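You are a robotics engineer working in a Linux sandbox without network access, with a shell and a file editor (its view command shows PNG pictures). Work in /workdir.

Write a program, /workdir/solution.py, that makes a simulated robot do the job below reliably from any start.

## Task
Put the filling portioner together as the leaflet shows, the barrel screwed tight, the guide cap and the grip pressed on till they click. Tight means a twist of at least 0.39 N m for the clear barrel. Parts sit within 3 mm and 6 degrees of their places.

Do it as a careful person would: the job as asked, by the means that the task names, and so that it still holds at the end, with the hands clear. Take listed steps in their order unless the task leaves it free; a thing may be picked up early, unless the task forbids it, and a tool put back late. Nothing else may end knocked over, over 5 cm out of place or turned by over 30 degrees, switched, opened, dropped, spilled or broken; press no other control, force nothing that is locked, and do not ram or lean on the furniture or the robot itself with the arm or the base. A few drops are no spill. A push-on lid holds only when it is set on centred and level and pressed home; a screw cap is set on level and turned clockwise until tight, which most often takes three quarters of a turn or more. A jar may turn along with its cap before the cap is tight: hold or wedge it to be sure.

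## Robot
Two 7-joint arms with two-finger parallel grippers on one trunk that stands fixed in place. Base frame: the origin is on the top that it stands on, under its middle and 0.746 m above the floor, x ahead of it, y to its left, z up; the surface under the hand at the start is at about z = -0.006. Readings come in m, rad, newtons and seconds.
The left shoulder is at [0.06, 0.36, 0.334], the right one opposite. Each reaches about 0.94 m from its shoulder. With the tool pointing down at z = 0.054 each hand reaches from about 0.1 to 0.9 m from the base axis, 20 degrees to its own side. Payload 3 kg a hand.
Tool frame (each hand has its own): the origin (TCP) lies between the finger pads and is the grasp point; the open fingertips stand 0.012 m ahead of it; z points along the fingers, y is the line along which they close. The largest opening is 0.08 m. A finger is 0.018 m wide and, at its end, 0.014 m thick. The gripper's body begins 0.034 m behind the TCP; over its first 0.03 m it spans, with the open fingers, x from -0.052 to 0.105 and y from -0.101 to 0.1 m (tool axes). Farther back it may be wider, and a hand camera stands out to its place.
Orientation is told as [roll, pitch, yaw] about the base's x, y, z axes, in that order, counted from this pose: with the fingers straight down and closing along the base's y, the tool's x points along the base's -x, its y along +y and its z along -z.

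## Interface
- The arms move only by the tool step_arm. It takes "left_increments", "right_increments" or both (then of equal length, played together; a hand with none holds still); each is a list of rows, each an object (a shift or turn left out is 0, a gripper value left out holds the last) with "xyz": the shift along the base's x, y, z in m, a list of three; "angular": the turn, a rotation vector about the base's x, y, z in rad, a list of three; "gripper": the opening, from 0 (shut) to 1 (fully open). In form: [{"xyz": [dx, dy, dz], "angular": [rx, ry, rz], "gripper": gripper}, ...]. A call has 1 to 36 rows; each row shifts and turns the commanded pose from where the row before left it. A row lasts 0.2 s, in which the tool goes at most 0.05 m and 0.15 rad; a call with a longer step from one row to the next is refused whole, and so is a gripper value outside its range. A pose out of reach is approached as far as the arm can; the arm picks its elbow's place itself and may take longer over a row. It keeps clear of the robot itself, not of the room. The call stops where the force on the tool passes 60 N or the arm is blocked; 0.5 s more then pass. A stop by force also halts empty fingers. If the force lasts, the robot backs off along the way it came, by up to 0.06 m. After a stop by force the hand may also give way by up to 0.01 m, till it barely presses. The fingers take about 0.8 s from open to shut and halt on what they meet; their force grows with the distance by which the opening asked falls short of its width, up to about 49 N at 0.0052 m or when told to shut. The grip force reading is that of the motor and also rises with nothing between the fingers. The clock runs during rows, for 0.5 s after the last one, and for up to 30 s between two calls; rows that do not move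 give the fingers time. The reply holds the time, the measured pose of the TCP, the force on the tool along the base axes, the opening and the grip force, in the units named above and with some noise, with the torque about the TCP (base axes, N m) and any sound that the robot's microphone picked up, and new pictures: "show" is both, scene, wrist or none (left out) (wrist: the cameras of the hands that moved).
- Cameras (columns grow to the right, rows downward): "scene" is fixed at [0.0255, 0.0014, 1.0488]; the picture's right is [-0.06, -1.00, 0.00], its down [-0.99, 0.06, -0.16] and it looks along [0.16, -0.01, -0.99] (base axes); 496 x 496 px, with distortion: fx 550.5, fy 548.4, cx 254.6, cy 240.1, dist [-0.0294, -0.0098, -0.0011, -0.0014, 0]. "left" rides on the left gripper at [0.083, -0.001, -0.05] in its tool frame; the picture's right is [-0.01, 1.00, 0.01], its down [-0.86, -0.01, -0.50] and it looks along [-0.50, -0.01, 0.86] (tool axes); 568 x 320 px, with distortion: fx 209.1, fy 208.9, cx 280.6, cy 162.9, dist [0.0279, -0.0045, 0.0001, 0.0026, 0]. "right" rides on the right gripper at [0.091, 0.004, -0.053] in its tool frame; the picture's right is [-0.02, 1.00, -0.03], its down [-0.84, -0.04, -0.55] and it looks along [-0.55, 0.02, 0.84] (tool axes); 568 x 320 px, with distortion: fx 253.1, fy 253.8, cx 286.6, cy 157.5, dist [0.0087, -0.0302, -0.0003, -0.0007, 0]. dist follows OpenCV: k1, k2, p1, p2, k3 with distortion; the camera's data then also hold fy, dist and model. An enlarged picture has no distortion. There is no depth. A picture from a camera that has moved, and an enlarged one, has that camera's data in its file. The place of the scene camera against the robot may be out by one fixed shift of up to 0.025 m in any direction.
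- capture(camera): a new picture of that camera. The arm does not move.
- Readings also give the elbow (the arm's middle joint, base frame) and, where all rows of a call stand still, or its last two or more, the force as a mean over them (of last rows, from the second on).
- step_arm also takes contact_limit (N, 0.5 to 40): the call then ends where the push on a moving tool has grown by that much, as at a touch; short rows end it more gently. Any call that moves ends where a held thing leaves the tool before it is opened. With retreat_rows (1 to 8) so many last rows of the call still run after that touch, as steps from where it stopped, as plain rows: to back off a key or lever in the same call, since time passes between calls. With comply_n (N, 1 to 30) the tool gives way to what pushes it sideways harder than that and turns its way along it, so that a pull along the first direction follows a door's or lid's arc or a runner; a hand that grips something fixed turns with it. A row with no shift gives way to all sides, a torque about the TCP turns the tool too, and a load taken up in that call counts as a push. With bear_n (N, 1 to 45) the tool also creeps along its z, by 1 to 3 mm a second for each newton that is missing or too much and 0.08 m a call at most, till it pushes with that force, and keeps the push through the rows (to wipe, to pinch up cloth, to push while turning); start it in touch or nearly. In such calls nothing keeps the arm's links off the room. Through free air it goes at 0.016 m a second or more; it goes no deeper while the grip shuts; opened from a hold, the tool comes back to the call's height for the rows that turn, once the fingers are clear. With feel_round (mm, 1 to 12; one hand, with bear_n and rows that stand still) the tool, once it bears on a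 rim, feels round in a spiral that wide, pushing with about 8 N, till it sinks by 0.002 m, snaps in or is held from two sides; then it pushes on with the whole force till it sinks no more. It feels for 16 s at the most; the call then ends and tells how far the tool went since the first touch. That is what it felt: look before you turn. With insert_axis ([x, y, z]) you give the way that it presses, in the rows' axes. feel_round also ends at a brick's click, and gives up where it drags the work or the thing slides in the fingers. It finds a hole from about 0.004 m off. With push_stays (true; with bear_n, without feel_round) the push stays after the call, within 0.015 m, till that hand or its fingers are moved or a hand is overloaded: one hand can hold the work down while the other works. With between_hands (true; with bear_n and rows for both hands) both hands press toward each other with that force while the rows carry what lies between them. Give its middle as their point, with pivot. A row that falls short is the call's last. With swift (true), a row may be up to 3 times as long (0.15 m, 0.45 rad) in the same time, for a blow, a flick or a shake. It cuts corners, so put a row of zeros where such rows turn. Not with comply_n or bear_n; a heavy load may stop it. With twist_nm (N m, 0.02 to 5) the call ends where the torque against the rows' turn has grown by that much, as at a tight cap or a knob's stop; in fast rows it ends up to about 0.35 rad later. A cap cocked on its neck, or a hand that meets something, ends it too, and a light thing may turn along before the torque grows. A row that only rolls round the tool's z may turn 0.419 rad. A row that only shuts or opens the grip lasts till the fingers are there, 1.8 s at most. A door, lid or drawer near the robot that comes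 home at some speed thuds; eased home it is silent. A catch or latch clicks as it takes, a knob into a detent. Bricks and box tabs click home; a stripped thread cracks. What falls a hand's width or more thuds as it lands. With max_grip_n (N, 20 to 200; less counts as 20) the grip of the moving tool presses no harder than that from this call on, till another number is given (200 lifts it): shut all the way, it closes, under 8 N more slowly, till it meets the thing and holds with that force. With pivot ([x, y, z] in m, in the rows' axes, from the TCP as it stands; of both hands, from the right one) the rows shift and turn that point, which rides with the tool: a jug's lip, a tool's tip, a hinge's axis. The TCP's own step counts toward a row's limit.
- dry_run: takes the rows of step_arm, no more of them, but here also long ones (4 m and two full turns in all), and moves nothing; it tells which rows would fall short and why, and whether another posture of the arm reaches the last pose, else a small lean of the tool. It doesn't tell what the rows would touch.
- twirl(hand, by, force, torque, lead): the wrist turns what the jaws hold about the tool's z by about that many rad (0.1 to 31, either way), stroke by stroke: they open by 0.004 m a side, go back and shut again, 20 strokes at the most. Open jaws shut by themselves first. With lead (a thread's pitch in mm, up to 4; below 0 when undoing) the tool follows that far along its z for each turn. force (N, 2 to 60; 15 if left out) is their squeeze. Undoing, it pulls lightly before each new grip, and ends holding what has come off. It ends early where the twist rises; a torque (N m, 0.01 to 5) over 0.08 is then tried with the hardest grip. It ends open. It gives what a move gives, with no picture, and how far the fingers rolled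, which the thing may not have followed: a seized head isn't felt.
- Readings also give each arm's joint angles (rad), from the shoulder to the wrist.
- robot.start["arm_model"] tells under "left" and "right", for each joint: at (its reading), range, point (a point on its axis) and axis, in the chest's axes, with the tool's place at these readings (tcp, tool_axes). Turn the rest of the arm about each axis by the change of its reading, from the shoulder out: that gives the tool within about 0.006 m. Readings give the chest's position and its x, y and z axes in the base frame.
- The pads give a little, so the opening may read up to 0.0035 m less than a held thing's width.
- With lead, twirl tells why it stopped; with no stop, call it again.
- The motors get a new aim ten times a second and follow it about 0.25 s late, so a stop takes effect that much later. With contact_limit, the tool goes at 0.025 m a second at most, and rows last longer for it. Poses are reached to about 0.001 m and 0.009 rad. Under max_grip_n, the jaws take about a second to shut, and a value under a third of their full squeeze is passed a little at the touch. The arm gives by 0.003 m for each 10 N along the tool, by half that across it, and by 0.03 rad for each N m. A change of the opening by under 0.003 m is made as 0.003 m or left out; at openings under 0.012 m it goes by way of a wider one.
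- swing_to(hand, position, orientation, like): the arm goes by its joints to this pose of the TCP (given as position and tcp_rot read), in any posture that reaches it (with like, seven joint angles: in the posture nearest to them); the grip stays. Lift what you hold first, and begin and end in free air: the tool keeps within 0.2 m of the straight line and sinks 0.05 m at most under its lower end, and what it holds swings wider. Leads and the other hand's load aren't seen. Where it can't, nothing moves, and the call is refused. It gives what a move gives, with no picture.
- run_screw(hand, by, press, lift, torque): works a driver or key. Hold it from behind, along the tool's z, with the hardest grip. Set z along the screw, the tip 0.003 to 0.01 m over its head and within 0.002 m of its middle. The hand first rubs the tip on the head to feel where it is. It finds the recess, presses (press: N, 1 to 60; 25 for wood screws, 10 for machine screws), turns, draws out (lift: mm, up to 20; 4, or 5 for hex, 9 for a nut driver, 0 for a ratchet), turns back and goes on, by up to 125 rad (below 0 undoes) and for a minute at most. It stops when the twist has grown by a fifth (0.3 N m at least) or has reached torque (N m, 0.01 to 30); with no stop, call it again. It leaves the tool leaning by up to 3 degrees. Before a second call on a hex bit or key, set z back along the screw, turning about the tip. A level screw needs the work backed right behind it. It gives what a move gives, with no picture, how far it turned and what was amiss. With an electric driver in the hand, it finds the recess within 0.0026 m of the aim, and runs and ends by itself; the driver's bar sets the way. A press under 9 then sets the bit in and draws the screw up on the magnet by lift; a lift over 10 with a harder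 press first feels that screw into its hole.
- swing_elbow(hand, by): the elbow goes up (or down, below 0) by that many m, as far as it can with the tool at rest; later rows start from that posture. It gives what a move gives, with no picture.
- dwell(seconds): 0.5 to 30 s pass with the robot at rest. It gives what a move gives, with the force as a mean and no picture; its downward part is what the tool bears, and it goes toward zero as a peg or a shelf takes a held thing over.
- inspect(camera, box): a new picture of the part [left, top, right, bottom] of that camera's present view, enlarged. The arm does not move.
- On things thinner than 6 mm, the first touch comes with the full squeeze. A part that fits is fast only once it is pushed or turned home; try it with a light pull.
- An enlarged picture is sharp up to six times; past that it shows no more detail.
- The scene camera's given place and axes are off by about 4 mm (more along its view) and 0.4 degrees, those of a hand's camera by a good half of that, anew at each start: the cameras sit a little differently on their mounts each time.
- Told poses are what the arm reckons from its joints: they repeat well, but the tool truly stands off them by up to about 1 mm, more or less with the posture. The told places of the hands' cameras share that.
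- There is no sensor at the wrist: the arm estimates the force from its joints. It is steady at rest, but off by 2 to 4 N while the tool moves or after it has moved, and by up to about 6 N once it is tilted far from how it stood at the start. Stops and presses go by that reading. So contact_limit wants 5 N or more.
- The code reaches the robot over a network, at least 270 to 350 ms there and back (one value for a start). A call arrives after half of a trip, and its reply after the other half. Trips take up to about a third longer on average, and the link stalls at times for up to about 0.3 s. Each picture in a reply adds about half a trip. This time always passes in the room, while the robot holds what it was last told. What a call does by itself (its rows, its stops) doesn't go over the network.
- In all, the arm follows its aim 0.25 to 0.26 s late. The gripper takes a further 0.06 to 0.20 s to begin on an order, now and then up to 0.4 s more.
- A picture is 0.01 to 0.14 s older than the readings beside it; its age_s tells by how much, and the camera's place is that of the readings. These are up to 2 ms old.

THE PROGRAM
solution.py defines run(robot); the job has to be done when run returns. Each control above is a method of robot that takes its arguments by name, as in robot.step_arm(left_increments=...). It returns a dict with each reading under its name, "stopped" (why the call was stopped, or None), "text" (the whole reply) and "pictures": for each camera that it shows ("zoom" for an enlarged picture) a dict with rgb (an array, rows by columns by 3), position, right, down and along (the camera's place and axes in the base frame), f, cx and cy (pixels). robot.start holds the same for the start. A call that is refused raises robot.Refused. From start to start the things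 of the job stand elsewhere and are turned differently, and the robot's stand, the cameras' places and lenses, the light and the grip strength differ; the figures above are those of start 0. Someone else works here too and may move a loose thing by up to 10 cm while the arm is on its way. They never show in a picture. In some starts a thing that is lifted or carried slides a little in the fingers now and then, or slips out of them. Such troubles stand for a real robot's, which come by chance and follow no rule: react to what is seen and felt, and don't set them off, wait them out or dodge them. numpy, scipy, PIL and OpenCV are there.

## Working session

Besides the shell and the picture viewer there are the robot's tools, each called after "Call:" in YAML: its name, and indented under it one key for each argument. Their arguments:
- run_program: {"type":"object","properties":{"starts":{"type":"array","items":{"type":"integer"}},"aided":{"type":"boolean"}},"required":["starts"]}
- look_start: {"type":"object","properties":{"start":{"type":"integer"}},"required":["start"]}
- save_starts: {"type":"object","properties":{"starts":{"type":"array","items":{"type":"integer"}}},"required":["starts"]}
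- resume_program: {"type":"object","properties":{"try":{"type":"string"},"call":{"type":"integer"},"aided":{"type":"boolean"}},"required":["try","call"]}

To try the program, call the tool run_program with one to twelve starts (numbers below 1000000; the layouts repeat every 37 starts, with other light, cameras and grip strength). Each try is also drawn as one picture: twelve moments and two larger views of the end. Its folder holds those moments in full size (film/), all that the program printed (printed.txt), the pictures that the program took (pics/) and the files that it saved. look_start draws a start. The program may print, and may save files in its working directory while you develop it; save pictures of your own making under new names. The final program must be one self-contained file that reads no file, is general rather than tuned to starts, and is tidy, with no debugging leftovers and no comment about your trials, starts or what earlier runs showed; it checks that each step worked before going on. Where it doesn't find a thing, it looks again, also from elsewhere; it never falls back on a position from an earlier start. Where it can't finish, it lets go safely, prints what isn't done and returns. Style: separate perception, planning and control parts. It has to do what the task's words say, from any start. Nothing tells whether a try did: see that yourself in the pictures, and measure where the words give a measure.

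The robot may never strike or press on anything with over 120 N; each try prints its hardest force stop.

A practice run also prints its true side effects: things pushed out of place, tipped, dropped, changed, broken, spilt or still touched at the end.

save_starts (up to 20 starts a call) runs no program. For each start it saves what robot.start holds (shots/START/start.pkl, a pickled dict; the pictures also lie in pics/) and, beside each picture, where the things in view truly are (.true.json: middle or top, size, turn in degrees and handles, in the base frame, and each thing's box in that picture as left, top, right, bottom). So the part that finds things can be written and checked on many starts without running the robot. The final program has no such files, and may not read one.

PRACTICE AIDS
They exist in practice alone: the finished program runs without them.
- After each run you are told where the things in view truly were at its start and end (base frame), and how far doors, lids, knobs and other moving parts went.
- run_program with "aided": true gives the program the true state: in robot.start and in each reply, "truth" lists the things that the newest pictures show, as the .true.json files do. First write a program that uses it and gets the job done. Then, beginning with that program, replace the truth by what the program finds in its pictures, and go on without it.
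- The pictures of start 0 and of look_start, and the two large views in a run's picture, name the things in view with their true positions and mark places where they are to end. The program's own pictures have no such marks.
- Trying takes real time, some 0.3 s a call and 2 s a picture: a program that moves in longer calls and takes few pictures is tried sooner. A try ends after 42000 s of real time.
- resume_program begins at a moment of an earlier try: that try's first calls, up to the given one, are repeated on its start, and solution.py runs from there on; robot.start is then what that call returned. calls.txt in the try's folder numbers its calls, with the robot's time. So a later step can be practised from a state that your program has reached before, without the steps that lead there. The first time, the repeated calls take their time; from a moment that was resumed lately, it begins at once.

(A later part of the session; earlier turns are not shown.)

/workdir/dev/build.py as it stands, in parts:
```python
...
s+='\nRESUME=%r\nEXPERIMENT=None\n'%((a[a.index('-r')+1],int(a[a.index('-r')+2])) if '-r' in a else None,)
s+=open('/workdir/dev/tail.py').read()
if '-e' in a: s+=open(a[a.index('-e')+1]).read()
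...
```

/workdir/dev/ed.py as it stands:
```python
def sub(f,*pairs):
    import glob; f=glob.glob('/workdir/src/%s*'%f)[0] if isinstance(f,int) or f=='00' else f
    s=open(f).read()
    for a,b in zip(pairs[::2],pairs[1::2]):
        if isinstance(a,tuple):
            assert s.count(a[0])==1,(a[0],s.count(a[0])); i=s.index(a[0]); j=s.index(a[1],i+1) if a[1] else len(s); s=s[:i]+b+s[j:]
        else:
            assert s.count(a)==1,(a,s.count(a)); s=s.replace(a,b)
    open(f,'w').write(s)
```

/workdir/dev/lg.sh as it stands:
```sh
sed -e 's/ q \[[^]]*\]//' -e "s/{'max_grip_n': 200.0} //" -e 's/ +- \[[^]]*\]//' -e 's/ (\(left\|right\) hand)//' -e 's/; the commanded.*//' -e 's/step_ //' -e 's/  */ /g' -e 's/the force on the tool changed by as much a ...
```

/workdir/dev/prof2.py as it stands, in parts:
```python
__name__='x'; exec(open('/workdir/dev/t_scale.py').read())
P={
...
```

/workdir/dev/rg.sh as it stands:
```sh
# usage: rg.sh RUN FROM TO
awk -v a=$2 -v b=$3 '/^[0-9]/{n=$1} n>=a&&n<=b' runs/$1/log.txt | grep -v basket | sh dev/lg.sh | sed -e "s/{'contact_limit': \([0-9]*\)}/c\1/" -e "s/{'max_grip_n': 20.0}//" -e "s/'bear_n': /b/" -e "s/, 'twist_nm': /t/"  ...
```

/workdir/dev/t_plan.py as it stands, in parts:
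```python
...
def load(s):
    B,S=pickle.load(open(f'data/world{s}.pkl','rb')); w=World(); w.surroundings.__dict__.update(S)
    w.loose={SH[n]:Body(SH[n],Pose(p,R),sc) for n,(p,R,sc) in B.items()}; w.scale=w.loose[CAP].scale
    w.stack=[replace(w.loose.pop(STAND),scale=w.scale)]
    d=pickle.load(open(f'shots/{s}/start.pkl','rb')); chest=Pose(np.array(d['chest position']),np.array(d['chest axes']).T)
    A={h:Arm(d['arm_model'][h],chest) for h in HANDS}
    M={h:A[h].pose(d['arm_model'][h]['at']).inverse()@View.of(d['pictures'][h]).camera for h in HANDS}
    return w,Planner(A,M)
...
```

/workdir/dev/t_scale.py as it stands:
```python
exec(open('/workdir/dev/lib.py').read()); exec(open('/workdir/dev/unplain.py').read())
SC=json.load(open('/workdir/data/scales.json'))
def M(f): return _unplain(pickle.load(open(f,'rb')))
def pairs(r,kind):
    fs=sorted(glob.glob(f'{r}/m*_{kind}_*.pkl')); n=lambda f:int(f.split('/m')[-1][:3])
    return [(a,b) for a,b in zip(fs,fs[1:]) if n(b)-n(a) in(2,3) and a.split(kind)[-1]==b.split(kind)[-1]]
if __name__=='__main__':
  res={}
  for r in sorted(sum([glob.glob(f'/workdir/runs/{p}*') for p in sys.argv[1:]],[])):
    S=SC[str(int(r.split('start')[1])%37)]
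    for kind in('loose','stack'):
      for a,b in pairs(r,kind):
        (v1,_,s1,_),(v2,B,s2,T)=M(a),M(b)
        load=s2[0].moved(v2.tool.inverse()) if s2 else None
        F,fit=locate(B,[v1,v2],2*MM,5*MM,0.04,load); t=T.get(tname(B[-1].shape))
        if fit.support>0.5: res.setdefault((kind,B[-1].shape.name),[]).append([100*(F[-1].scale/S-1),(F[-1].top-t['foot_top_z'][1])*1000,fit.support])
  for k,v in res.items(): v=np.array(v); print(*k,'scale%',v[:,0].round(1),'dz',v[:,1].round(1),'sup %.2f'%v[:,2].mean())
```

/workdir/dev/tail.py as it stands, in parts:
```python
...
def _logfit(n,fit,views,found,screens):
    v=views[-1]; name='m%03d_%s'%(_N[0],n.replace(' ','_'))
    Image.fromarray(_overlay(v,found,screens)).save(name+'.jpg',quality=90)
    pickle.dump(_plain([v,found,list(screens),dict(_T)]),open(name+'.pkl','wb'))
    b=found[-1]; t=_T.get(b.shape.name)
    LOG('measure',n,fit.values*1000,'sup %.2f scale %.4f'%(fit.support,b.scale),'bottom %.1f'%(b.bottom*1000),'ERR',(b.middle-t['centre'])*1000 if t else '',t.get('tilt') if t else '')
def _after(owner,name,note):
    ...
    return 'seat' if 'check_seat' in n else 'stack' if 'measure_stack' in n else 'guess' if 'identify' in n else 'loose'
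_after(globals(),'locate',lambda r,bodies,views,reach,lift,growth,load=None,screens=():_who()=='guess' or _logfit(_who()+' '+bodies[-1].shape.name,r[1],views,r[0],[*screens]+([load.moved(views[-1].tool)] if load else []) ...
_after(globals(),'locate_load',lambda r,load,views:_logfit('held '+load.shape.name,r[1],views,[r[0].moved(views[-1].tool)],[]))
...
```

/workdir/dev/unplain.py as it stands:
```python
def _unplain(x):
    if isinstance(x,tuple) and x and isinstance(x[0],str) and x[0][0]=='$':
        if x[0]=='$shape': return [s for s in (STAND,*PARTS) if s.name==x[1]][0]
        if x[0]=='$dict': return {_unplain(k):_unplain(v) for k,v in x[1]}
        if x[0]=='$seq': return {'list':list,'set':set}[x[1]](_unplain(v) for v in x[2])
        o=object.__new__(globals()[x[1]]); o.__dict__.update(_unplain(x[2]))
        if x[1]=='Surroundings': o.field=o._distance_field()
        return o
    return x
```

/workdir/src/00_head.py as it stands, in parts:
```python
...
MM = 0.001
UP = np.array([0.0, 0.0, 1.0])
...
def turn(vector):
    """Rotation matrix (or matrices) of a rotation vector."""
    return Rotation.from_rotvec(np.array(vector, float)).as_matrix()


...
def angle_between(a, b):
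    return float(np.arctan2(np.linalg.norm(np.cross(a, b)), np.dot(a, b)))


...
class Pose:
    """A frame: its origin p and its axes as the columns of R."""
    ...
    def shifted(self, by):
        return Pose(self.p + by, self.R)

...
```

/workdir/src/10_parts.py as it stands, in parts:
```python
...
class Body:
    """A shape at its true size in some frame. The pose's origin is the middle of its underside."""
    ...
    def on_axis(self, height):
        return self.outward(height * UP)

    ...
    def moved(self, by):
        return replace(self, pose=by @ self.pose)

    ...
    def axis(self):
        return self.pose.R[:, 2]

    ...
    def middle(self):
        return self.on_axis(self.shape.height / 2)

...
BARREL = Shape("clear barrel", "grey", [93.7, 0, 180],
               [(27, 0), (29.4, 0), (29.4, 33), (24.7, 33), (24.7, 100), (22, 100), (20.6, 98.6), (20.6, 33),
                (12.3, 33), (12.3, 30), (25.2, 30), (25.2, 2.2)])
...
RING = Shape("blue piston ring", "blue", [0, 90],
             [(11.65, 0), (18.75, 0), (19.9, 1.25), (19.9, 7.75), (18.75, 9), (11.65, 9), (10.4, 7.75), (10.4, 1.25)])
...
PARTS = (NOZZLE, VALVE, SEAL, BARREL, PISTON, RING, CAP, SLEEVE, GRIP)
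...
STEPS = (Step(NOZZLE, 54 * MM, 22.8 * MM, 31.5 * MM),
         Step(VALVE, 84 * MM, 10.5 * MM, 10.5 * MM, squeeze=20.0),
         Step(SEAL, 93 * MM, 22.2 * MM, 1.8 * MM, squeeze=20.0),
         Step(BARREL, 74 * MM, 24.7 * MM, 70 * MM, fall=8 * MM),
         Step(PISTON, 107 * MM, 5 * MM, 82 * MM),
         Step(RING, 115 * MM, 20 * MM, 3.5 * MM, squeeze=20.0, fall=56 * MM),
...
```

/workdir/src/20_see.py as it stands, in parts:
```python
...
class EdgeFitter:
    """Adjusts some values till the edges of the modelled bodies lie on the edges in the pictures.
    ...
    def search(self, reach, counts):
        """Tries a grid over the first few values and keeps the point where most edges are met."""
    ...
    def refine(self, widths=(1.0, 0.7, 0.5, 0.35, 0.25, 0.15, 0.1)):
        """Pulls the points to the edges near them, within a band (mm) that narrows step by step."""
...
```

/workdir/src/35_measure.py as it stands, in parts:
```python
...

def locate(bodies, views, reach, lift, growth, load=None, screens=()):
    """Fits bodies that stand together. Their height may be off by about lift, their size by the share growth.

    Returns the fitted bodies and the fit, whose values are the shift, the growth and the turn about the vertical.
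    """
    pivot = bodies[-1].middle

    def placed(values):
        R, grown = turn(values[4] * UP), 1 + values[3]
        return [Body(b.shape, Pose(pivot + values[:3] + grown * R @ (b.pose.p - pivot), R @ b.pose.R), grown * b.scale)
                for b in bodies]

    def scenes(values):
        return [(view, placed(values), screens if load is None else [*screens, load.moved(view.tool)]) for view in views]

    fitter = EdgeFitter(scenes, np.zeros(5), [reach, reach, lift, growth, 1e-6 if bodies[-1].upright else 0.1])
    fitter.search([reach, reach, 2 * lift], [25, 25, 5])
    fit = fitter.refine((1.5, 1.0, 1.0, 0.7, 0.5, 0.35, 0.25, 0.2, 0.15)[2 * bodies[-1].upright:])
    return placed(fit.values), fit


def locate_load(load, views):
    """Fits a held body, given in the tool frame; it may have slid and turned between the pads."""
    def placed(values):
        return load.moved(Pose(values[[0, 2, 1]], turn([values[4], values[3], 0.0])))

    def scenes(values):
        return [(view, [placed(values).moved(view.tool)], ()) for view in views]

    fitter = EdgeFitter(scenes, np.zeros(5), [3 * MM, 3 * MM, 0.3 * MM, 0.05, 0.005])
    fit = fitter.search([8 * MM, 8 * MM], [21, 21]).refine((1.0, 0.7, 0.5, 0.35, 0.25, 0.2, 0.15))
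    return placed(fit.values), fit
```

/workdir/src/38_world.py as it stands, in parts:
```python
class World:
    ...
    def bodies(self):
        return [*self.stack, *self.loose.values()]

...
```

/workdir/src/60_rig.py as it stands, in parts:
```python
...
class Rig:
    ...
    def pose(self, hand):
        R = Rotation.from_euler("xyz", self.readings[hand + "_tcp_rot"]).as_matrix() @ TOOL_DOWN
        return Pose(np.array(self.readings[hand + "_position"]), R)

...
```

```bash
cd /workdir && for r in 16 20 21; do echo == $r; grep -n "left the tool\|TROUBLE\|MOVED" runs/023_start$r/log.txt | sh dev/lg.sh | cut -c1-220; done; n=$(grep -m1 "TROUBLE" runs/023_start20/log.txt | awk '{print $3}'); sh dev/rg.sh 023_start20 $((n-8)) $((n+2))
```

```text
== 16
1: # MOVED small bamboo basket [0.32, -0.543, 0.018] [0.528, -0.712, 0.018] 0
2: # MOVED small bamboo basket [0.528, -0.712, 0.018] [0.279, -0.764, 0.018] 0
3: # MOVED small bamboo basket [0.279, -0.764, 0.018] [0.32, -0.543, 0.018] 0
4: # MOVED small bamboo basket [0.32, -0.543, 0.018] [0.528, -0.712, 0.018] 0
5: # MOVED small bamboo basket [0.528, -0.712, 0.018] [0.279, -0.764, 0.018] 0
7: # MOVED small bamboo basket [0.279, -0.764, 0.018] [0.32, -0.543, 0.018] 0
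61: # MOVED small bamboo basket [0.32, -0.543, 0.018] [0.279, -0.764, 0.018] 0
62: # MOVED small bamboo basket [0.279, -0.764, 0.018] [0.528, -0.712, 0.018] 0
64: # MOVED small bamboo basket [0.528, -0.712, 0.018] [0.32, -0.543, 0.018] 0
65: # MOVED small bamboo basket [0.32, -0.543, 0.018] [0.279, -0.764, 0.018] 0
66: # MOVED small bamboo basket [0.279, -0.764, 0.018] [0.528, -0.712, 0.018] 0
68: # MOVED small bamboo basket [0.528, -0.712, 0.018] [0.32, -0.543, 0.018] 0
69: # MOVED small bamboo basket [0.32, -0.543, 0.018] [0.279, -0.764, 0.018] 0
70: # MOVED small bamboo basket [0.279, -0.764, 0.018] [0.528, -0.712, 0.018] 0
72: # MOVED small bamboo basket [0.528, -0.712, 0.018] [0.32, -0.543, 0.018] 0
73: # MOVED small bamboo basket [0.32, -0.543, 0.018] [0.279, -0.764, 0.018] 0
74: # MOVED small bamboo basket [0.279, -0.764, 0.018] [0.528, -0.712, 0.018] 0
76: # MOVED small bamboo basket [0.528, -0.712, 0.018] [0.32, -0.543, 0.018] 0
77: # MOVED small bamboo basket [0.32, -0.543, 0.018] [0.279, -0.764, 0.018] 0
78: # MOVED small bamboo basket [0.279, -0.764, 0.018] [0.528, -0.712, 0.018] 0
80: # MOVED small bamboo basket [0.528, -0.712, 0.018] [0.32, -0.543, 0.018] 0
81: # MOVED small bamboo basket [0.32, -0.543, 0.018] [0.279, -0.764, 0.018] 0
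82: # MOVED small bamboo basket [0.279, -0.764, 0.018] [0.528, -0.712, 0.018] 0
84: # MOVED small bamboo basket [0.528, -0.712, 0.018] [0.32, -0.543, 0.018] 0
85: # MOVED small bamboo basket [0.32, -0.543, 0.018] [0.279, -0.764, 0.018] 0
86: # MOVED small bamboo basket [0.279, -0.764, 0.018] [0.528, -0.712, 0.018] 0
88: # MOVED small bamboo basket [0.528, -0.712, 0.018] [0.32, -0.543, 0.018] 0
89: # MOVED small bamboo basket [0.32, -0.543, 0.018] [0.279, -0.764, 0.018] 0
90: # MOVED small bamboo basket [0.279, -0.764, 0.018] [0.528, -0.712, 0.018] 0
92: # MOVED small bamboo basket [0.528, -0.712, 0.018] [0.32, -0.543, 0.018] 0
144: # MOVED small bamboo basket [0.32, -0.543, 0.018] [0.528, -0.712, 0.018] 0
145: # MOVED small bamboo basket [0.528, -0.712, 0.018] [0.279, -0.764, 0.018] 0
147: # MOVED small bamboo basket [0.279, -0.764, 0.018] [0.32, -0.543, 0.018] 0
148: # MOVED small bamboo basket [0.32, -0.543, 0.018] [0.528, -0.712, 0.018] 0
149: # MOVED small bamboo basket [0.528, -0.712, 0.018] [0.279, -0.764, 0.018] 0
151: # MOVED small bamboo basket [0.279, -0.764, 0.018] [0.32, -0.543, 0.018] 0
152: # MOVED small bamboo basket [0.32, -0.543, 0.018] [0.528, -0.712, 0.018] 0
153: # MOVED small bamboo basket [0.528, -0.712, 0.018] [0.279, -0.764, 0.018] 0
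155: # MOVED small bamboo basket [0.279, -0.764, 0.018] [0.32, -0.543, 0.018] 0
156: # MOVED small bamboo basket [0.32, -0.543, 0.018] [0.528, -0.712, 0.018] 0
157: # MOVED small bamboo basket [0.528, -0.712, 0.018] [0.279, -0.764, 0.018] 0
160: # MOVED small bamboo basket [0.279, -0.764, 0.018] [0.32, -0.543, 0.018] 0
161: # MOVED small bamboo basket [0.32, -0.543, 0.018] [0.528, -0.712, 0.018] 0
162: # MOVED small bamboo basket [0.528, -0.712, 0.018] [0.279, -0.764, 0.018] 0
164: # MOVED small bamboo basket [0.279, -0.764, 0.018] [0.32, -0.543, 0.018] 0
165: # MOVED small bamboo basket [0.32, -0.543, 0.018] [0.528, -0.712, 0.018] 0
166: # MOVED small bamboo basket [0.528, -0.712, 0.018] [0.279, -0.764, 0.018] 0
170: # MOVED small bamboo basket [0.279, -0.764, 0.018] [0.32, -0.543, 0.018] 0
171: # MOVED small bamboo basket [0.32, -0.543, 0.018] [0.279, -0.764, 0.018] 0
172: # MOVED small bamboo basket [0.279, -0.764, 0.018] [0.528, -0.712, 0.018] 0
174: # MOVED small bamboo basket [0.528, -0.712, 0.018] [0.32, -0.543, 0.018] 0
175: # MOVED small bamboo basket [0.32, -0.543, 0.018] [0.528, -0.712, 0.018] 0
176: # MOVED small bamboo basket [0.528, -0.712, 0.018] [0.279, -0.764, 0.018] 0
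178: # MOVED small bamboo basket [0.279, -0.764, 0.018] [0.32, -0.543, 0.018] 0
179: # MOVED small bamboo basket [0.32, -0.543, 0.018] [0.528, -0.712, 0.018] 0
180: # MOVED small bamboo basket [0.528, -0.712, 0.018] [0.279, -0.764, 0.018] 0
182: # MOVED small bamboo basket [0.279, -0.764, 0.018] [0.32, -0.543, 0.018] 0
183: # MOVED small bamboo basket [0.32, -0.543, 0.018] [0.528, -0.712, 0.018] 0
184: # MOVED small bamboo basket [0.528, -0.712, 0.018] [0.279, -0.764, 0.018] 0
186: # MOVED small bamboo basket [0.279, -0.764, 0.018] [0.32, -0.543, 0.018] 0
187: # MOVED small bamboo basket [0.32, -0.543, 0.018] [0.528, -0.712, 0.018] 0
188: # MOVED small bamboo basket [0.528, -0.712, 0.018] [0.279, -0.764, 0.018] 0
190: # MOVED small bamboo basket [0.279, -0.764, 0.018] [0.32, -0.543, 0.018] 0
191: # MOVED small bamboo basket [0.32, -0.543, 0.018] [0.528, -0.712, 0.018] 0
192: # MOVED small bamboo basket [0.528, -0.712, 0.018] [0.279, -0.764, 0.018] 0
194: # MOVED small bamboo basket [0.279, -0.764, 0.018] [0.32, -0.543, 0.018] 0
195: # MOVED small bamboo basket [0.32, -0.543, 0.018] [0.528, -0.712, 0.018] 0
196: # MOVED small bamboo basket [0.528, -0.712, 0.018] [0.279, -0.764, 0.018] 0
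198: # MOVED small bamboo basket [0.279, -0.764, 0.018] [0.32, -0.543, 0.018] 0
199: # MOVED small bamboo basket [0.32, -0.543, 0.018] [0.528, -0.712, 0.018] 0
200: # MOVED small bamboo basket [0.528, -0.712, 0.018] [0.279, -0.764, 0.018] 0
202: # MOVED small bamboo basket [0.279, -0.764, 0.018] [0.32, -0.543, 0.018] 0
276: # MOVED piston [0.099, -0.113, 0.046] [0.095, -0.111, 0.047] 3
277:192 l 410.8 [ 100. -113.3 173.6] [-0. 0. 1.57] F [1.4, -1.4, 0.0] T -0.08 gap 0.0 46.7 stopped in row 5: the held thing left the tool
278: # TROUBLE 192 the left hand was held up ['fetch', 'pick', 'withdraw', 'go']
326: # MOVED small bamboo basket [0.32, -0.543, 0.018] [0.528, -0.712, 0.018] 0
327: # MOVED small bamboo basket [0.528, -0.712, 0.018] [0.279, -0.764, 0.018] 0
329: # MOVED small bamboo basket [0.279, -0.764, 0.018] [0.32, -0.543, 0.018] 0
330: # MOVED small bamboo basket [0.32, -0.543, 0.018] [0.528, -0.712, 0.018] 0
331: # MOVED small bamboo basket [0.528, -0.712, 0.018] [0.279, -0.764, 0.018] 0
333: # MOVED small bamboo basket [0.279, -0.764, 0.018] [0.32, -0.543, 0.018] 0
334: # MOVED small bamboo basket [0.32, -0.543, 0.018] [0.528, -0.712, 0.018] 0
335: # MOVED small bamboo basket [0.528, -0.712, 0.018] [0.279, -0.764, 0.018] 0
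337: # MOVED small bamboo basket [0.279, -0.764, 0.018] [0.32, -0.543, 0.018] 0
338: # MOVED small bamboo basket [0.32, -0.543, 0.018] [0.528, -0.712, 0.018] 0
339: # MOVED small bamboo basket [0.528, -0.712, 0.018] [0.279, -0.764, 0.018] 0
341: # MOVED small bamboo basket [0.279, -0.764, 0.018] [0.32, -0.543, 0.018] 0
342: # MOVED small bamboo basket [0.32, -0.543, 0.018] [0.528, -0.712, 0.018] 0
343: # MOVED small bamboo basket [0.528, -0.712, 0.018] [0.279, -0.764, 0.018] 0
345: # MOVED small bamboo basket [0.279, -0.764, 0.018] [0.32, -0.543, 0.018] 0
346: # MOVED small bamboo basket [0.32, -0.543, 0.018] [0.528, -0.712, 0.018] 0
347: # MOVED small bamboo basket [0.528, -0.712, 0.018] [0.279, -0.764, 0.018] 0
349: # MOVED small bamboo basket [0.279, -0.764, 0.018] [0.32, -0.543, 0.018] 0
350: # MOVED small bamboo basket [0.32, -0.543, 0.018] [0.528, -0.712, 0.018] 0
351: # MOVED small bamboo basket [0.528, -0.712, 0.018] [0.279, -0.764, 0.018] 0
353: # MOVED small bamboo basket [0.279, -0.764, 0.018] [0.32, -0.543, 0.018] 0
354: # MOVED small bamboo basket [0.32, -0.543, 0.018] [0.528, -0.712, 0.018] 0
355: # MOVED small bamboo basket [0.528, -0.712, 0.018] [0.279, -0.764, 0.018] 0
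360: # MOVED small bamboo basket [0.279, -0.764, 0.018] [0.32, -0.543, 0.018] 0
419: # MOVED brass portion sleeve [0.335, 0.118, 0.003] [0.334, 0.052, 0.003] 0
422: # TROUBLE 300 the brass portion sleeve isn't seen where it should be ['persist', 'fetch', 'pick', 'measure']
469: # MOVED small bamboo basket [0.32, -0.543, 0.018] [0.279, -0.764, 0.018] 0
471: # MOVED small bamboo basket [0.279, -0.764, 0.018] [0.32, -0.543, 0.018] 0
472: # MOVED small bamboo basket [0.32, -0.543, 0.018] [0.279, -0.764, 0.018] 0
474: # MOVED small bamboo basket [0.279, -0.764, 0.018] [0.32, -0.543, 0.018] 0
475: # MOVED small bamboo basket [0.32, -0.543, 0.018] [0.279, -0.764, 0.018] 0
477: # MOVED small bamboo basket [0.279, -0.764, 0.018] [0.32, -0.543, 0.018] 0
478: # MOVED small bamboo basket [0.32, -0.543, 0.018] [0.279, -0.764, 0.018] 0
480: # MOVED small bamboo basket [0.279, -0.764, 0.018] [0.32, -0.543, 0.018] 0
481: # MOVED small bamboo basket [0.32, -0.543, 0.018] [0.279, -0.764, 0.018] 0
483: # MOVED small bamboo basket [0.279, -0.764, 0.018] [0.32, -0.543, 0.018] 0
486: # MOVED small bamboo basket [0.32, -0.543, 0.018] [0.279, -0.764, 0.018] 0
488: # MOVED small bamboo basket [0.279, -0.764, 0.018] [0.32, -0.543, 0.018] 0
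== 20
1: # MOVED small bamboo basket [0.505, -0.563, 0.025] [0.296, -0.423, 0.025] 0
2: # MOVED small bamboo basket [0.296, -0.423, 0.025] [0.505, -0.563, 0.025] 0
3: # MOVED small bamboo basket [0.505, -0.563, 0.025] [0.296, -0.423, 0.025] 0
22: # MOVED small bamboo basket [0.296, -0.423, 0.025] [0.505, -0.563, 0.025] 0
24: # MOVED small bamboo basket [0.505, -0.563, 0.025] [0.296, -0.423, 0.025] 0
25: # MOVED small bamboo basket [0.296, -0.423, 0.025] [0.505, -0.563, 0.025] 0
54: # MOVED small bamboo basket [0.505, -0.563, 0.025] [0.296, -0.423, 0.025] 0
113: # MOVED small bamboo basket [0.296, -0.423, 0.025] [0.505, -0.563, 0.025] 0
115: # MOVED small bamboo basket [0.505, -0.563, 0.025] [0.296, -0.423, 0.025] 0
116: # MOVED small bamboo basket [0.296, -0.423, 0.025] [0.505, -0.563, 0.025] 0
118: # MOVED small bamboo basket [0.505, -0.563, 0.025] [0.296, -0.423, 0.025] 0
119: # MOVED small bamboo basket [0.296, -0.423, 0.025] [0.505, -0.563, 0.025] 0
121: # MOVED small bamboo basket [0.505, -0.563, 0.025] [0.296, -0.423, 0.025] 0
122: # MOVED small bamboo basket [0.296, -0.423, 0.025] [0.505, -0.563, 0.025] 0
125: # MOVED small bamboo basket [0.505, -0.563, 0.025] [0.296, -0.423, 0.025] 0
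126: # MOVED small bamboo basket [0.296, -0.423, 0.025] [0.505, -0.563, 0.025] 0
128: # MOVED small bamboo basket [0.505, -0.563, 0.025] [0.296, -0.423, 0.025] 0
129: # MOVED small bamboo basket [0.296, -0.423, 0.025] [0.505, -0.563, 0.025] 0
131: # MOVED small bamboo basket [0.505, -0.563, 0.025] [0.296, -0.423, 0.025] 0
135: # MOVED small bamboo basket [0.296, -0.423, 0.025] [0.505, -0.563, 0.025] 0
137: # MOVED small bamboo basket [0.505, -0.563, 0.025] [0.296, -0.423, 0.025] 0
138: # MOVED small bamboo basket [0.296, -0.423, 0.025] [0.505, -0.563, 0.025] 0
140: # MOVED small bamboo basket [0.505, -0.563, 0.025] [0.296, -0.423, 0.025] 0
141: # MOVED small bamboo basket [0.296, -0.423, 0.025] [0.505, -0.563, 0.025] 0
143: # MOVED small bamboo basket [0.505, -0.563, 0.025] [0.296, -0.423, 0.025] 0
144: # MOVED small bamboo basket [0.296, -0.423, 0.025] [0.505, -0.563, 0.025] 0
146: # MOVED small bamboo basket [0.505, -0.563, 0.025] [0.296, -0.423, 0.025] 0
147: # MOVED small bamboo basket [0.296, -0.423, 0.025] [0.505, -0.563, 0.025] 0
149: # MOVED small bamboo basket [0.505, -0.563, 0.025] [0.296, -0.423, 0.025] 0
150: # MOVED small bamboo basket [0.296, -0.423, 0.025] [0.505, -0.563, 0.025] 0
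152: # MOVED small bamboo basket [0.505, -0.563, 0.025] [0.296, -0.423, 0.025] 0
153: # MOVED small bamboo basket [0.296, -0.423, 0.025] [0.505, -0.563, 0.025] 0
155: # MOVED small bamboo basket [0.505, -0.563, 0.025] [0.296, -0.423, 0.025] 0
156: # MOVED small bamboo basket [0.296, -0.423, 0.025] [0.505, -0.563, 0.025] 0
157:118 l 221.1 [ 382.1 -181.4 168.2] [ 0. 0. -0.53] F [-1.1, 0.6, 1.2] T 0.05 gap 0.8 0.0 stopped in row 4: the held thing left the tool
158: # TROUBLE 118 the left hand was held up ['fetch', 'pick', 'withdraw', 'go']
159: # MOVED small bamboo basket [0.505, -0.563, 0.025] [0.296, -0.423, 0.025] 0
160: # MOVED small bamboo basket [0.296, -0.423, 0.025] [0.505, -0.563, 0.025] 0
169: # MOVED small bamboo basket [0.505, -0.563, 0.025] [0.296, -0.423, 0.025] 0
175: # MOVED small bamboo basket [0.296, -0.423, 0.025] [0.505, -0.563, 0.025] 0
177: # MOVED small bamboo basket [0.505, -0.563, 0.025] [0.296, -0.423, 0.025] 0
178: # MOVED small bamboo basket [0.296, -0.423, 0.025] [0.505, -0.563, 0.025] 0
183: # TROUBLE 142 no way to take the clear barrel ['run', '_p', 'persist', 'fetch']
184: # MOVED small bamboo basket [0.505, -0.563, 0.025] [0.296, -0.423, 0.025] 0
185: # MOVED small bamboo basket [0.296, -0.423, 0.025] [0.505, -0.563, 0.025] 0
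187: # MOVED small bamboo basket [0.505, -0.563, 0.025] [0.296, -0.423, 0.025] 0
192: # MOVED small bamboo basket [0.296, -0.423, 0.025] [0.505, -0.563, 0.025] 0
194: # MOVED small bamboo basket [0.505, -0.563, 0.025] [0.296, -0.423, 0.025] 0
195: # MOVED small bamboo basket [0.296, -0.423, 0.025] [0.505, -0.563, 0.025] 0
206: # TROUBLE 164 no way to take the clear barrel ['run', '_p', 'persist', 'fetch']
== 21
224:208 swing l 439.4 dq 0.05 [ 311.7 -243. 360.4] [ 0.35 -0.07 -2.6 ] F [0.5, -1.6, -2.3] T -0.14 gap 24.9 0.0 heard: thud stopped: the held thing left the tool
225: # TROUBLE 208 the left arm stopped on its way ['travel', 'swing', 'swing', '_swing_to']
246: # MOVED small bamboo basket [0.304, -0.491, 0.014] [0.476, -0.679, 0.014] 0
247: # MOVED small bamboo basket [0.476, -0.679, 0.014] [0.224, -0.669, 0.014] 0
249: # MOVED small bamboo basket [0.224, -0.669, 0.014] [0.304, -0.491, 0.014] 0
250: # MOVED small bamboo basket [0.304, -0.491, 0.014] [0.476, -0.679, 0.014] 0
251: # MOVED small bamboo basket [0.476, -0.679, 0.014] [0.224, -0.669, 0.014] 0
253: # MOVED small bamboo basket [0.224, -0.669, 0.014] [0.304, -0.491, 0.014] 0
254: # MOVED small bamboo basket [0.304, -0.491, 0.014] [0.476, -0.679, 0.014] 0
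255: # MOVED small bamboo basket [0.476, -0.679, 0.014] [0.224, -0.669, 0.014] 0
257: # MOVED small bamboo basket [0.224, -0.669, 0.014] [0.304, -0.491, 0.014] 0
258: # MOVED small bamboo basket [0.304, -0.491, 0.014] [0.476, -0.679, 0.014] 0
259: # MOVED small bamboo basket [0.476, -0.679, 0.014] [0.224, -0.669, 0.014] 0
261: # MOVED small bamboo basket [0.224, -0.669, 0.014] [0.304, -0.491, 0.014] 0
262: # MOVED small bamboo basket [0.304, -0.491, 0.014] [0.476, -0.679, 0.014] 0
263: # MOVED small bamboo basket [0.476, -0.679, 0.014] [0.224, -0.669, 0.014] 0
265: # MOVED small bamboo basket [0.224, -0.669, 0.014] [0.304, -0.491, 0.014] 0
266: # MOVED small bamboo basket [0.304, -0.491, 0.014] [0.476, -0.679, 0.014] 0
267: # MOVED small bamboo basket [0.476, -0.679, 0.014] [0.224, -0.669, 0.014] 0
269: # MOVED small bamboo basket [0.224, -0.669, 0.014] [0.304, -0.491, 0.014] 0
270: # MOVED small bamboo basket [0.304, -0.491, 0.014] [0.476, -0.679, 0.014] 0
271: # MOVED small bamboo basket [0.476, -0.679, 0.014] [0.224, -0.669, 0.014] 0
273: # MOVED small bamboo basket [0.224, -0.669, 0.014] [0.304, -0.491, 0.014] 0
274: # MOVED small bamboo basket [0.304, -0.491, 0.014] [0.476, -0.679, 0.014] 0
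275: # MOVED small bamboo basket [0.476, -0.679, 0.014] [0.224, -0.669, 0.014] 0
283: # MOVED small bamboo basket [0.224, -0.669, 0.014] [0.304, -0.491, 0.014] 0
332: # MOVED small bamboo basket [0.304, -0.491, 0.014] [0.224, -0.669, 0.014] 0
333: # MOVED small bamboo basket [0.224, -0.669, 0.014] [0.476, -0.679, 0.014] 0
335: # MOVED small bamboo basket [0.476, -0.679, 0.014] [0.304, -0.491, 0.014] 0
336: # MOVED small bamboo basket [0.304, -0.491, 0.014] [0.224, -0.669, 0.014] 0
337: # MOVED small bamboo basket [0.224, -0.669, 0.014] [0.476, -0.679, 0.014] 0
339: # MOVED small bamboo basket [0.476, -0.679, 0.014] [0.304, -0.491, 0.014] 0
340: # MOVED small bamboo basket [0.304, -0.491, 0.014] [0.224, -0.669, 0.014] 0
341: # MOVED small bamboo basket [0.224, -0.669, 0.014] [0.476, -0.679, 0.014] 0
343: # MOVED small bamboo basket [0.476, -0.679, 0.014] [0.304, -0.491, 0.014] 0
344: # MOVED small bamboo basket [0.304, -0.491, 0.014] [0.224, -0.669, 0.014] 0
346: # MOVED small bamboo basket [0.224, -0.669, 0.014] [0.304, -0.491, 0.014] 0
347: # MOVED small bamboo basket [0.304, -0.491, 0.014] [0.224, -0.669, 0.014] 0
349: # MOVED small bamboo basket [0.224, -0.669, 0.014] [0.304, -0.491, 0.014] 0
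350: # MOVED small bamboo basket [0.304, -0.491, 0.014] [0.224, -0.669, 0.014] 0
352: # MOVED small bamboo basket [0.224, -0.669, 0.014] [0.304, -0.491, 0.014] 0
353: # MOVED small bamboo basket [0.304, -0.491, 0.014] [0.224, -0.669, 0.014] 0
355: # MOVED small bamboo basket [0.224, -0.669, 0.014] [0.304, -0.491, 0.014] 0
356: # MOVED small bamboo basket [0.304, -0.491, 0.014] [0.224, -0.669, 0.014] 0
357: # MOVED small bamboo basket [0.224, -0.669, 0.014] [0.476, -0.679, 0.014] 0
365: # MOVED small bamboo basket [0.476, -0.679, 0.014] [0.304, -0.491, 0.014] 0
110 swing l 209.7 dq 0.06 [537.6 85.9 480.7] [-0. -0.01 -0.26] F [-2.3,-0.7,0.1] T 0.13 gap 63.2 0.0 
111 swing l 211.6 dq 0.01 [ 379.7 -182.3 191.4] [ 0. 0. -0.53] F [-1.5,0.3,1.0] T 0.26 gap 63.2 0.0 
112 l 212.6 [ 379.9 -182. 191.4] [-0. 0. -0.53] F [-1.5,0.3,1.0] T 0.27 gap 69.3 0.0 
 # measure loose clear barrel [ 2.34 0.88 -1.42 -9.82 0. ] sup 0.70 scale 1.0549 bottom -0.8 ERR [ 0.34 -0.12 -0.04] 0
114 l 214.6 [ 383. -180.7 119.7] [ 0. 0. -0.53] F [-2.3,0.1,0.6] T 0.15 gap 69.3 0.1 
 # measure loose clear barrel [-0.11 0.1 0.8 -3.78 -0. ] sup 0.68 scale 1.0509 bottom 0.2 ERR [ 0.23 -0.01 0.76] 0
116 l 217.5 c10 [ 382.8 -180.3 85.2] [ 0. 0. -0.53] F [-0.2,-0.3,-0.8] T 0.15 gap 69.3 0.0 
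117 l 219.4 [ 382.2 -180.9 85.4] [ 0. 0. -0.53] F [0.2,0.0,-0.1] T 0.23 gap 52.5 54.1 
118 l 221.1 [ 382.1 -181.4 168.2] [ 0. 0. -0.53] F [-1.1,0.6,1.2] T 0.05 gap 0.8 0.0 stopped in row 4: the held thing left the tool
 # TROUBLE 118 the left hand was held up ['fetch','pick','withdraw','go']
119 dwell r 222.9 {'seconds': 1.0} [ 382.8 -359.6 695.7] [-0. -0.04 0. ] F [-0.4,-1.0,-0.4] T 0.12 gap 69.1 0.1 
120 swing l 225.7 dq 0.00 [331.4 385.6 412.7] [0. 0.43 0. ] F [-0.8,-0.1,0.5] T -0.23 gap 0.0 30.5 
```

```bash
cd /workdir && python3 - <<'E'
exec(open('dev/ed.py').read())
sub(35,("def locate(bodies","def locate_load"),'''def locate(bodies, views, reach, lift, growth, load=None, screens=(), sway=1e-6):
    """Fits bodies that stand together, within reach of where they are expected.

    Their height may be off by about lift, their size by the share growth, their tilt by sway.
    Returns the fitted bodies and the fit.
    """
    pivot = bodies[-1].middle

    def placed(values):
        R, grown = turn(values[4:]), 1 + values[3]
        return [Body(b.shape, Pose(pivot + values[:3] + grown * R @ (b.pose.p - pivot), R @ b.pose.R), grown * b.scale)
                for b in bodies]

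    def scenes(values):
        return [(view, placed(values), screens if load is None else [*screens, load.moved(view.tool)]) for view in views]

    standing = abs(bodies[-1].axis[2]) > 0.98
    fitter = EdgeFitter(scenes, np.zeros(7), [reach, reach, lift, growth, sway, sway, 1e-6 if standing else 0.1])
    fitter.search([reach, reach, 2 * lift], [25, 25, 5])
    fit = fitter.refine((1.5, 1.0, 1.0, 0.7, 0.5, 0.35, 0.25, 0.2, 0.15)[2 * standing:])
    return placed(fit.values), fit


''')
sub('dev/tail.py',"load=None,screens=():","load=None,screens=(),sway=0:","fit.values*1000,'sup","fit.values[:4]*1000,'tilt %.0f'%np.degrees(angle_between(b.axis,UP)),'sup")
E
cat > dev/t_seat.py <<'E'
import sys; A=sys.argv[1:]
__name__='x'; exec(open('/workdir/dev/t_scale.py').read())
for r in sorted(sum([glob.glob(f'runs/{p}*') for p in A],[])):
    out=[]
    for f in sorted(glob.glob(r+'/m*_seat_*.pkl')):
        v,(B,),S,T=M(f); k=PARTS.index(B.shape); t=T[B.shape.name]
        if B.shape is RING:
            for sway in (.1,):
                (P,),fp=locate([S[-1]],[v],3*MM,3*MM,1e-6,screens=[B])
                (F,),fit=locate([B],[v],3*MM,3*MM,1e-6,screens=S,sway=sway)
                print(r,'ring tilt %.1f true'%np.degrees(angle_between(F.axis,UP)),t['tilt'],'dz %.1f'%(1000*(F.middle[2]-t['centre'][2])),'sup %.2f'%fit.support,'rel %.1f'%(1000*(F.pose.p[2]-P.on_axis(.008)[2])),(F.pose.p-P.pose.p)[:2]*1000)
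        if k<8:
            N=Body(PARTS[k+1],B.pose.shifted((STEPS[k+1].seat-STEPS[k].seat+STEPS[k+1].fall*(k!=4))*B.scale*UP),B.scale)
            (F,),fit=locate([N],[v],4*MM,3*MM,1e-6,screens=[b for b in [*S,B] if b.shape is not BARREL])
            out.append('%s %.2f/%.0f'%(N.shape.name.split()[-1],fit.support,fit.values[2]*1000))
    print('   absent:',*out)
E
python3 dev/t_seat.py 023 026
```

```text
runs/023_start12 ring tilt 0.6 true 0 dz 3.9 sup 0.86 rel 2.5 [-2.094 -1.16 ]
   absent: valve 0.36/-3 ring 0.73/-6 barrel 0.20/-6 piston 0.16/-4 piston 0.17/-1 ring 0.47/1 cap 0.32/0 sleeve 0.35/1 sleeve 0.35/2 grip 0.25/-2
runs/023_start15 ring tilt 5.6 true 7 dz 1.6 sup 0.87 rel 3.2 [-1.884  1.821]
   absent: valve 0.30/-8 ring 0.65/-7 barrel 0.19/-6 piston 0.26/-2 piston 0.30/1 ring 0.60/-1 cap 0.24/-1 sleeve 0.20/1 sleeve 0.14/-0 grip 0.30/-1
runs/023_start16 ring tilt 0.9 true 0 dz 2.9 sup 0.93 rel 3.4 [-1.968 -1.479]
   absent: valve 0.33/-2 ring 0.83/-6 barrel 0.20/-7 piston 0.31/-0 piston 0.35/-1 ring 0.62/1 cap 0.30/-1 sleeve 0.33/1 sleeve 0.18/-1 grip 0.25/-0
runs/023_start18 ring tilt 0.2 true 0 dz 1.1 sup 0.95 rel 0.8 [-0.387  0.365]
   absent: valve 0.33/-7 ring 0.78/-7 barrel 0.23/-1 piston 0.24/-1 piston 0.28/-5 ring 0.50/-4 cap 0.41/1 sleeve 0.22/0 sleeve 0.35/3
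   absent: valve 0.32/-1 ring 0.79/-7 barrel 0.20/-3
runs/023_start21 ring tilt 0.8 true 0 dz 3.2 sup 0.83 rel 1.2 [ 0.439 -0.181]
   absent: valve 0.31/-6 ring 0.74/-6 barrel 0.18/-9 piston 0.17/-2 piston 0.27/-1 ring 0.62/0 cap 0.22/1 sleeve 0.19/3 sleeve 0.31/1 grip 0.40/-2
   absent:
```

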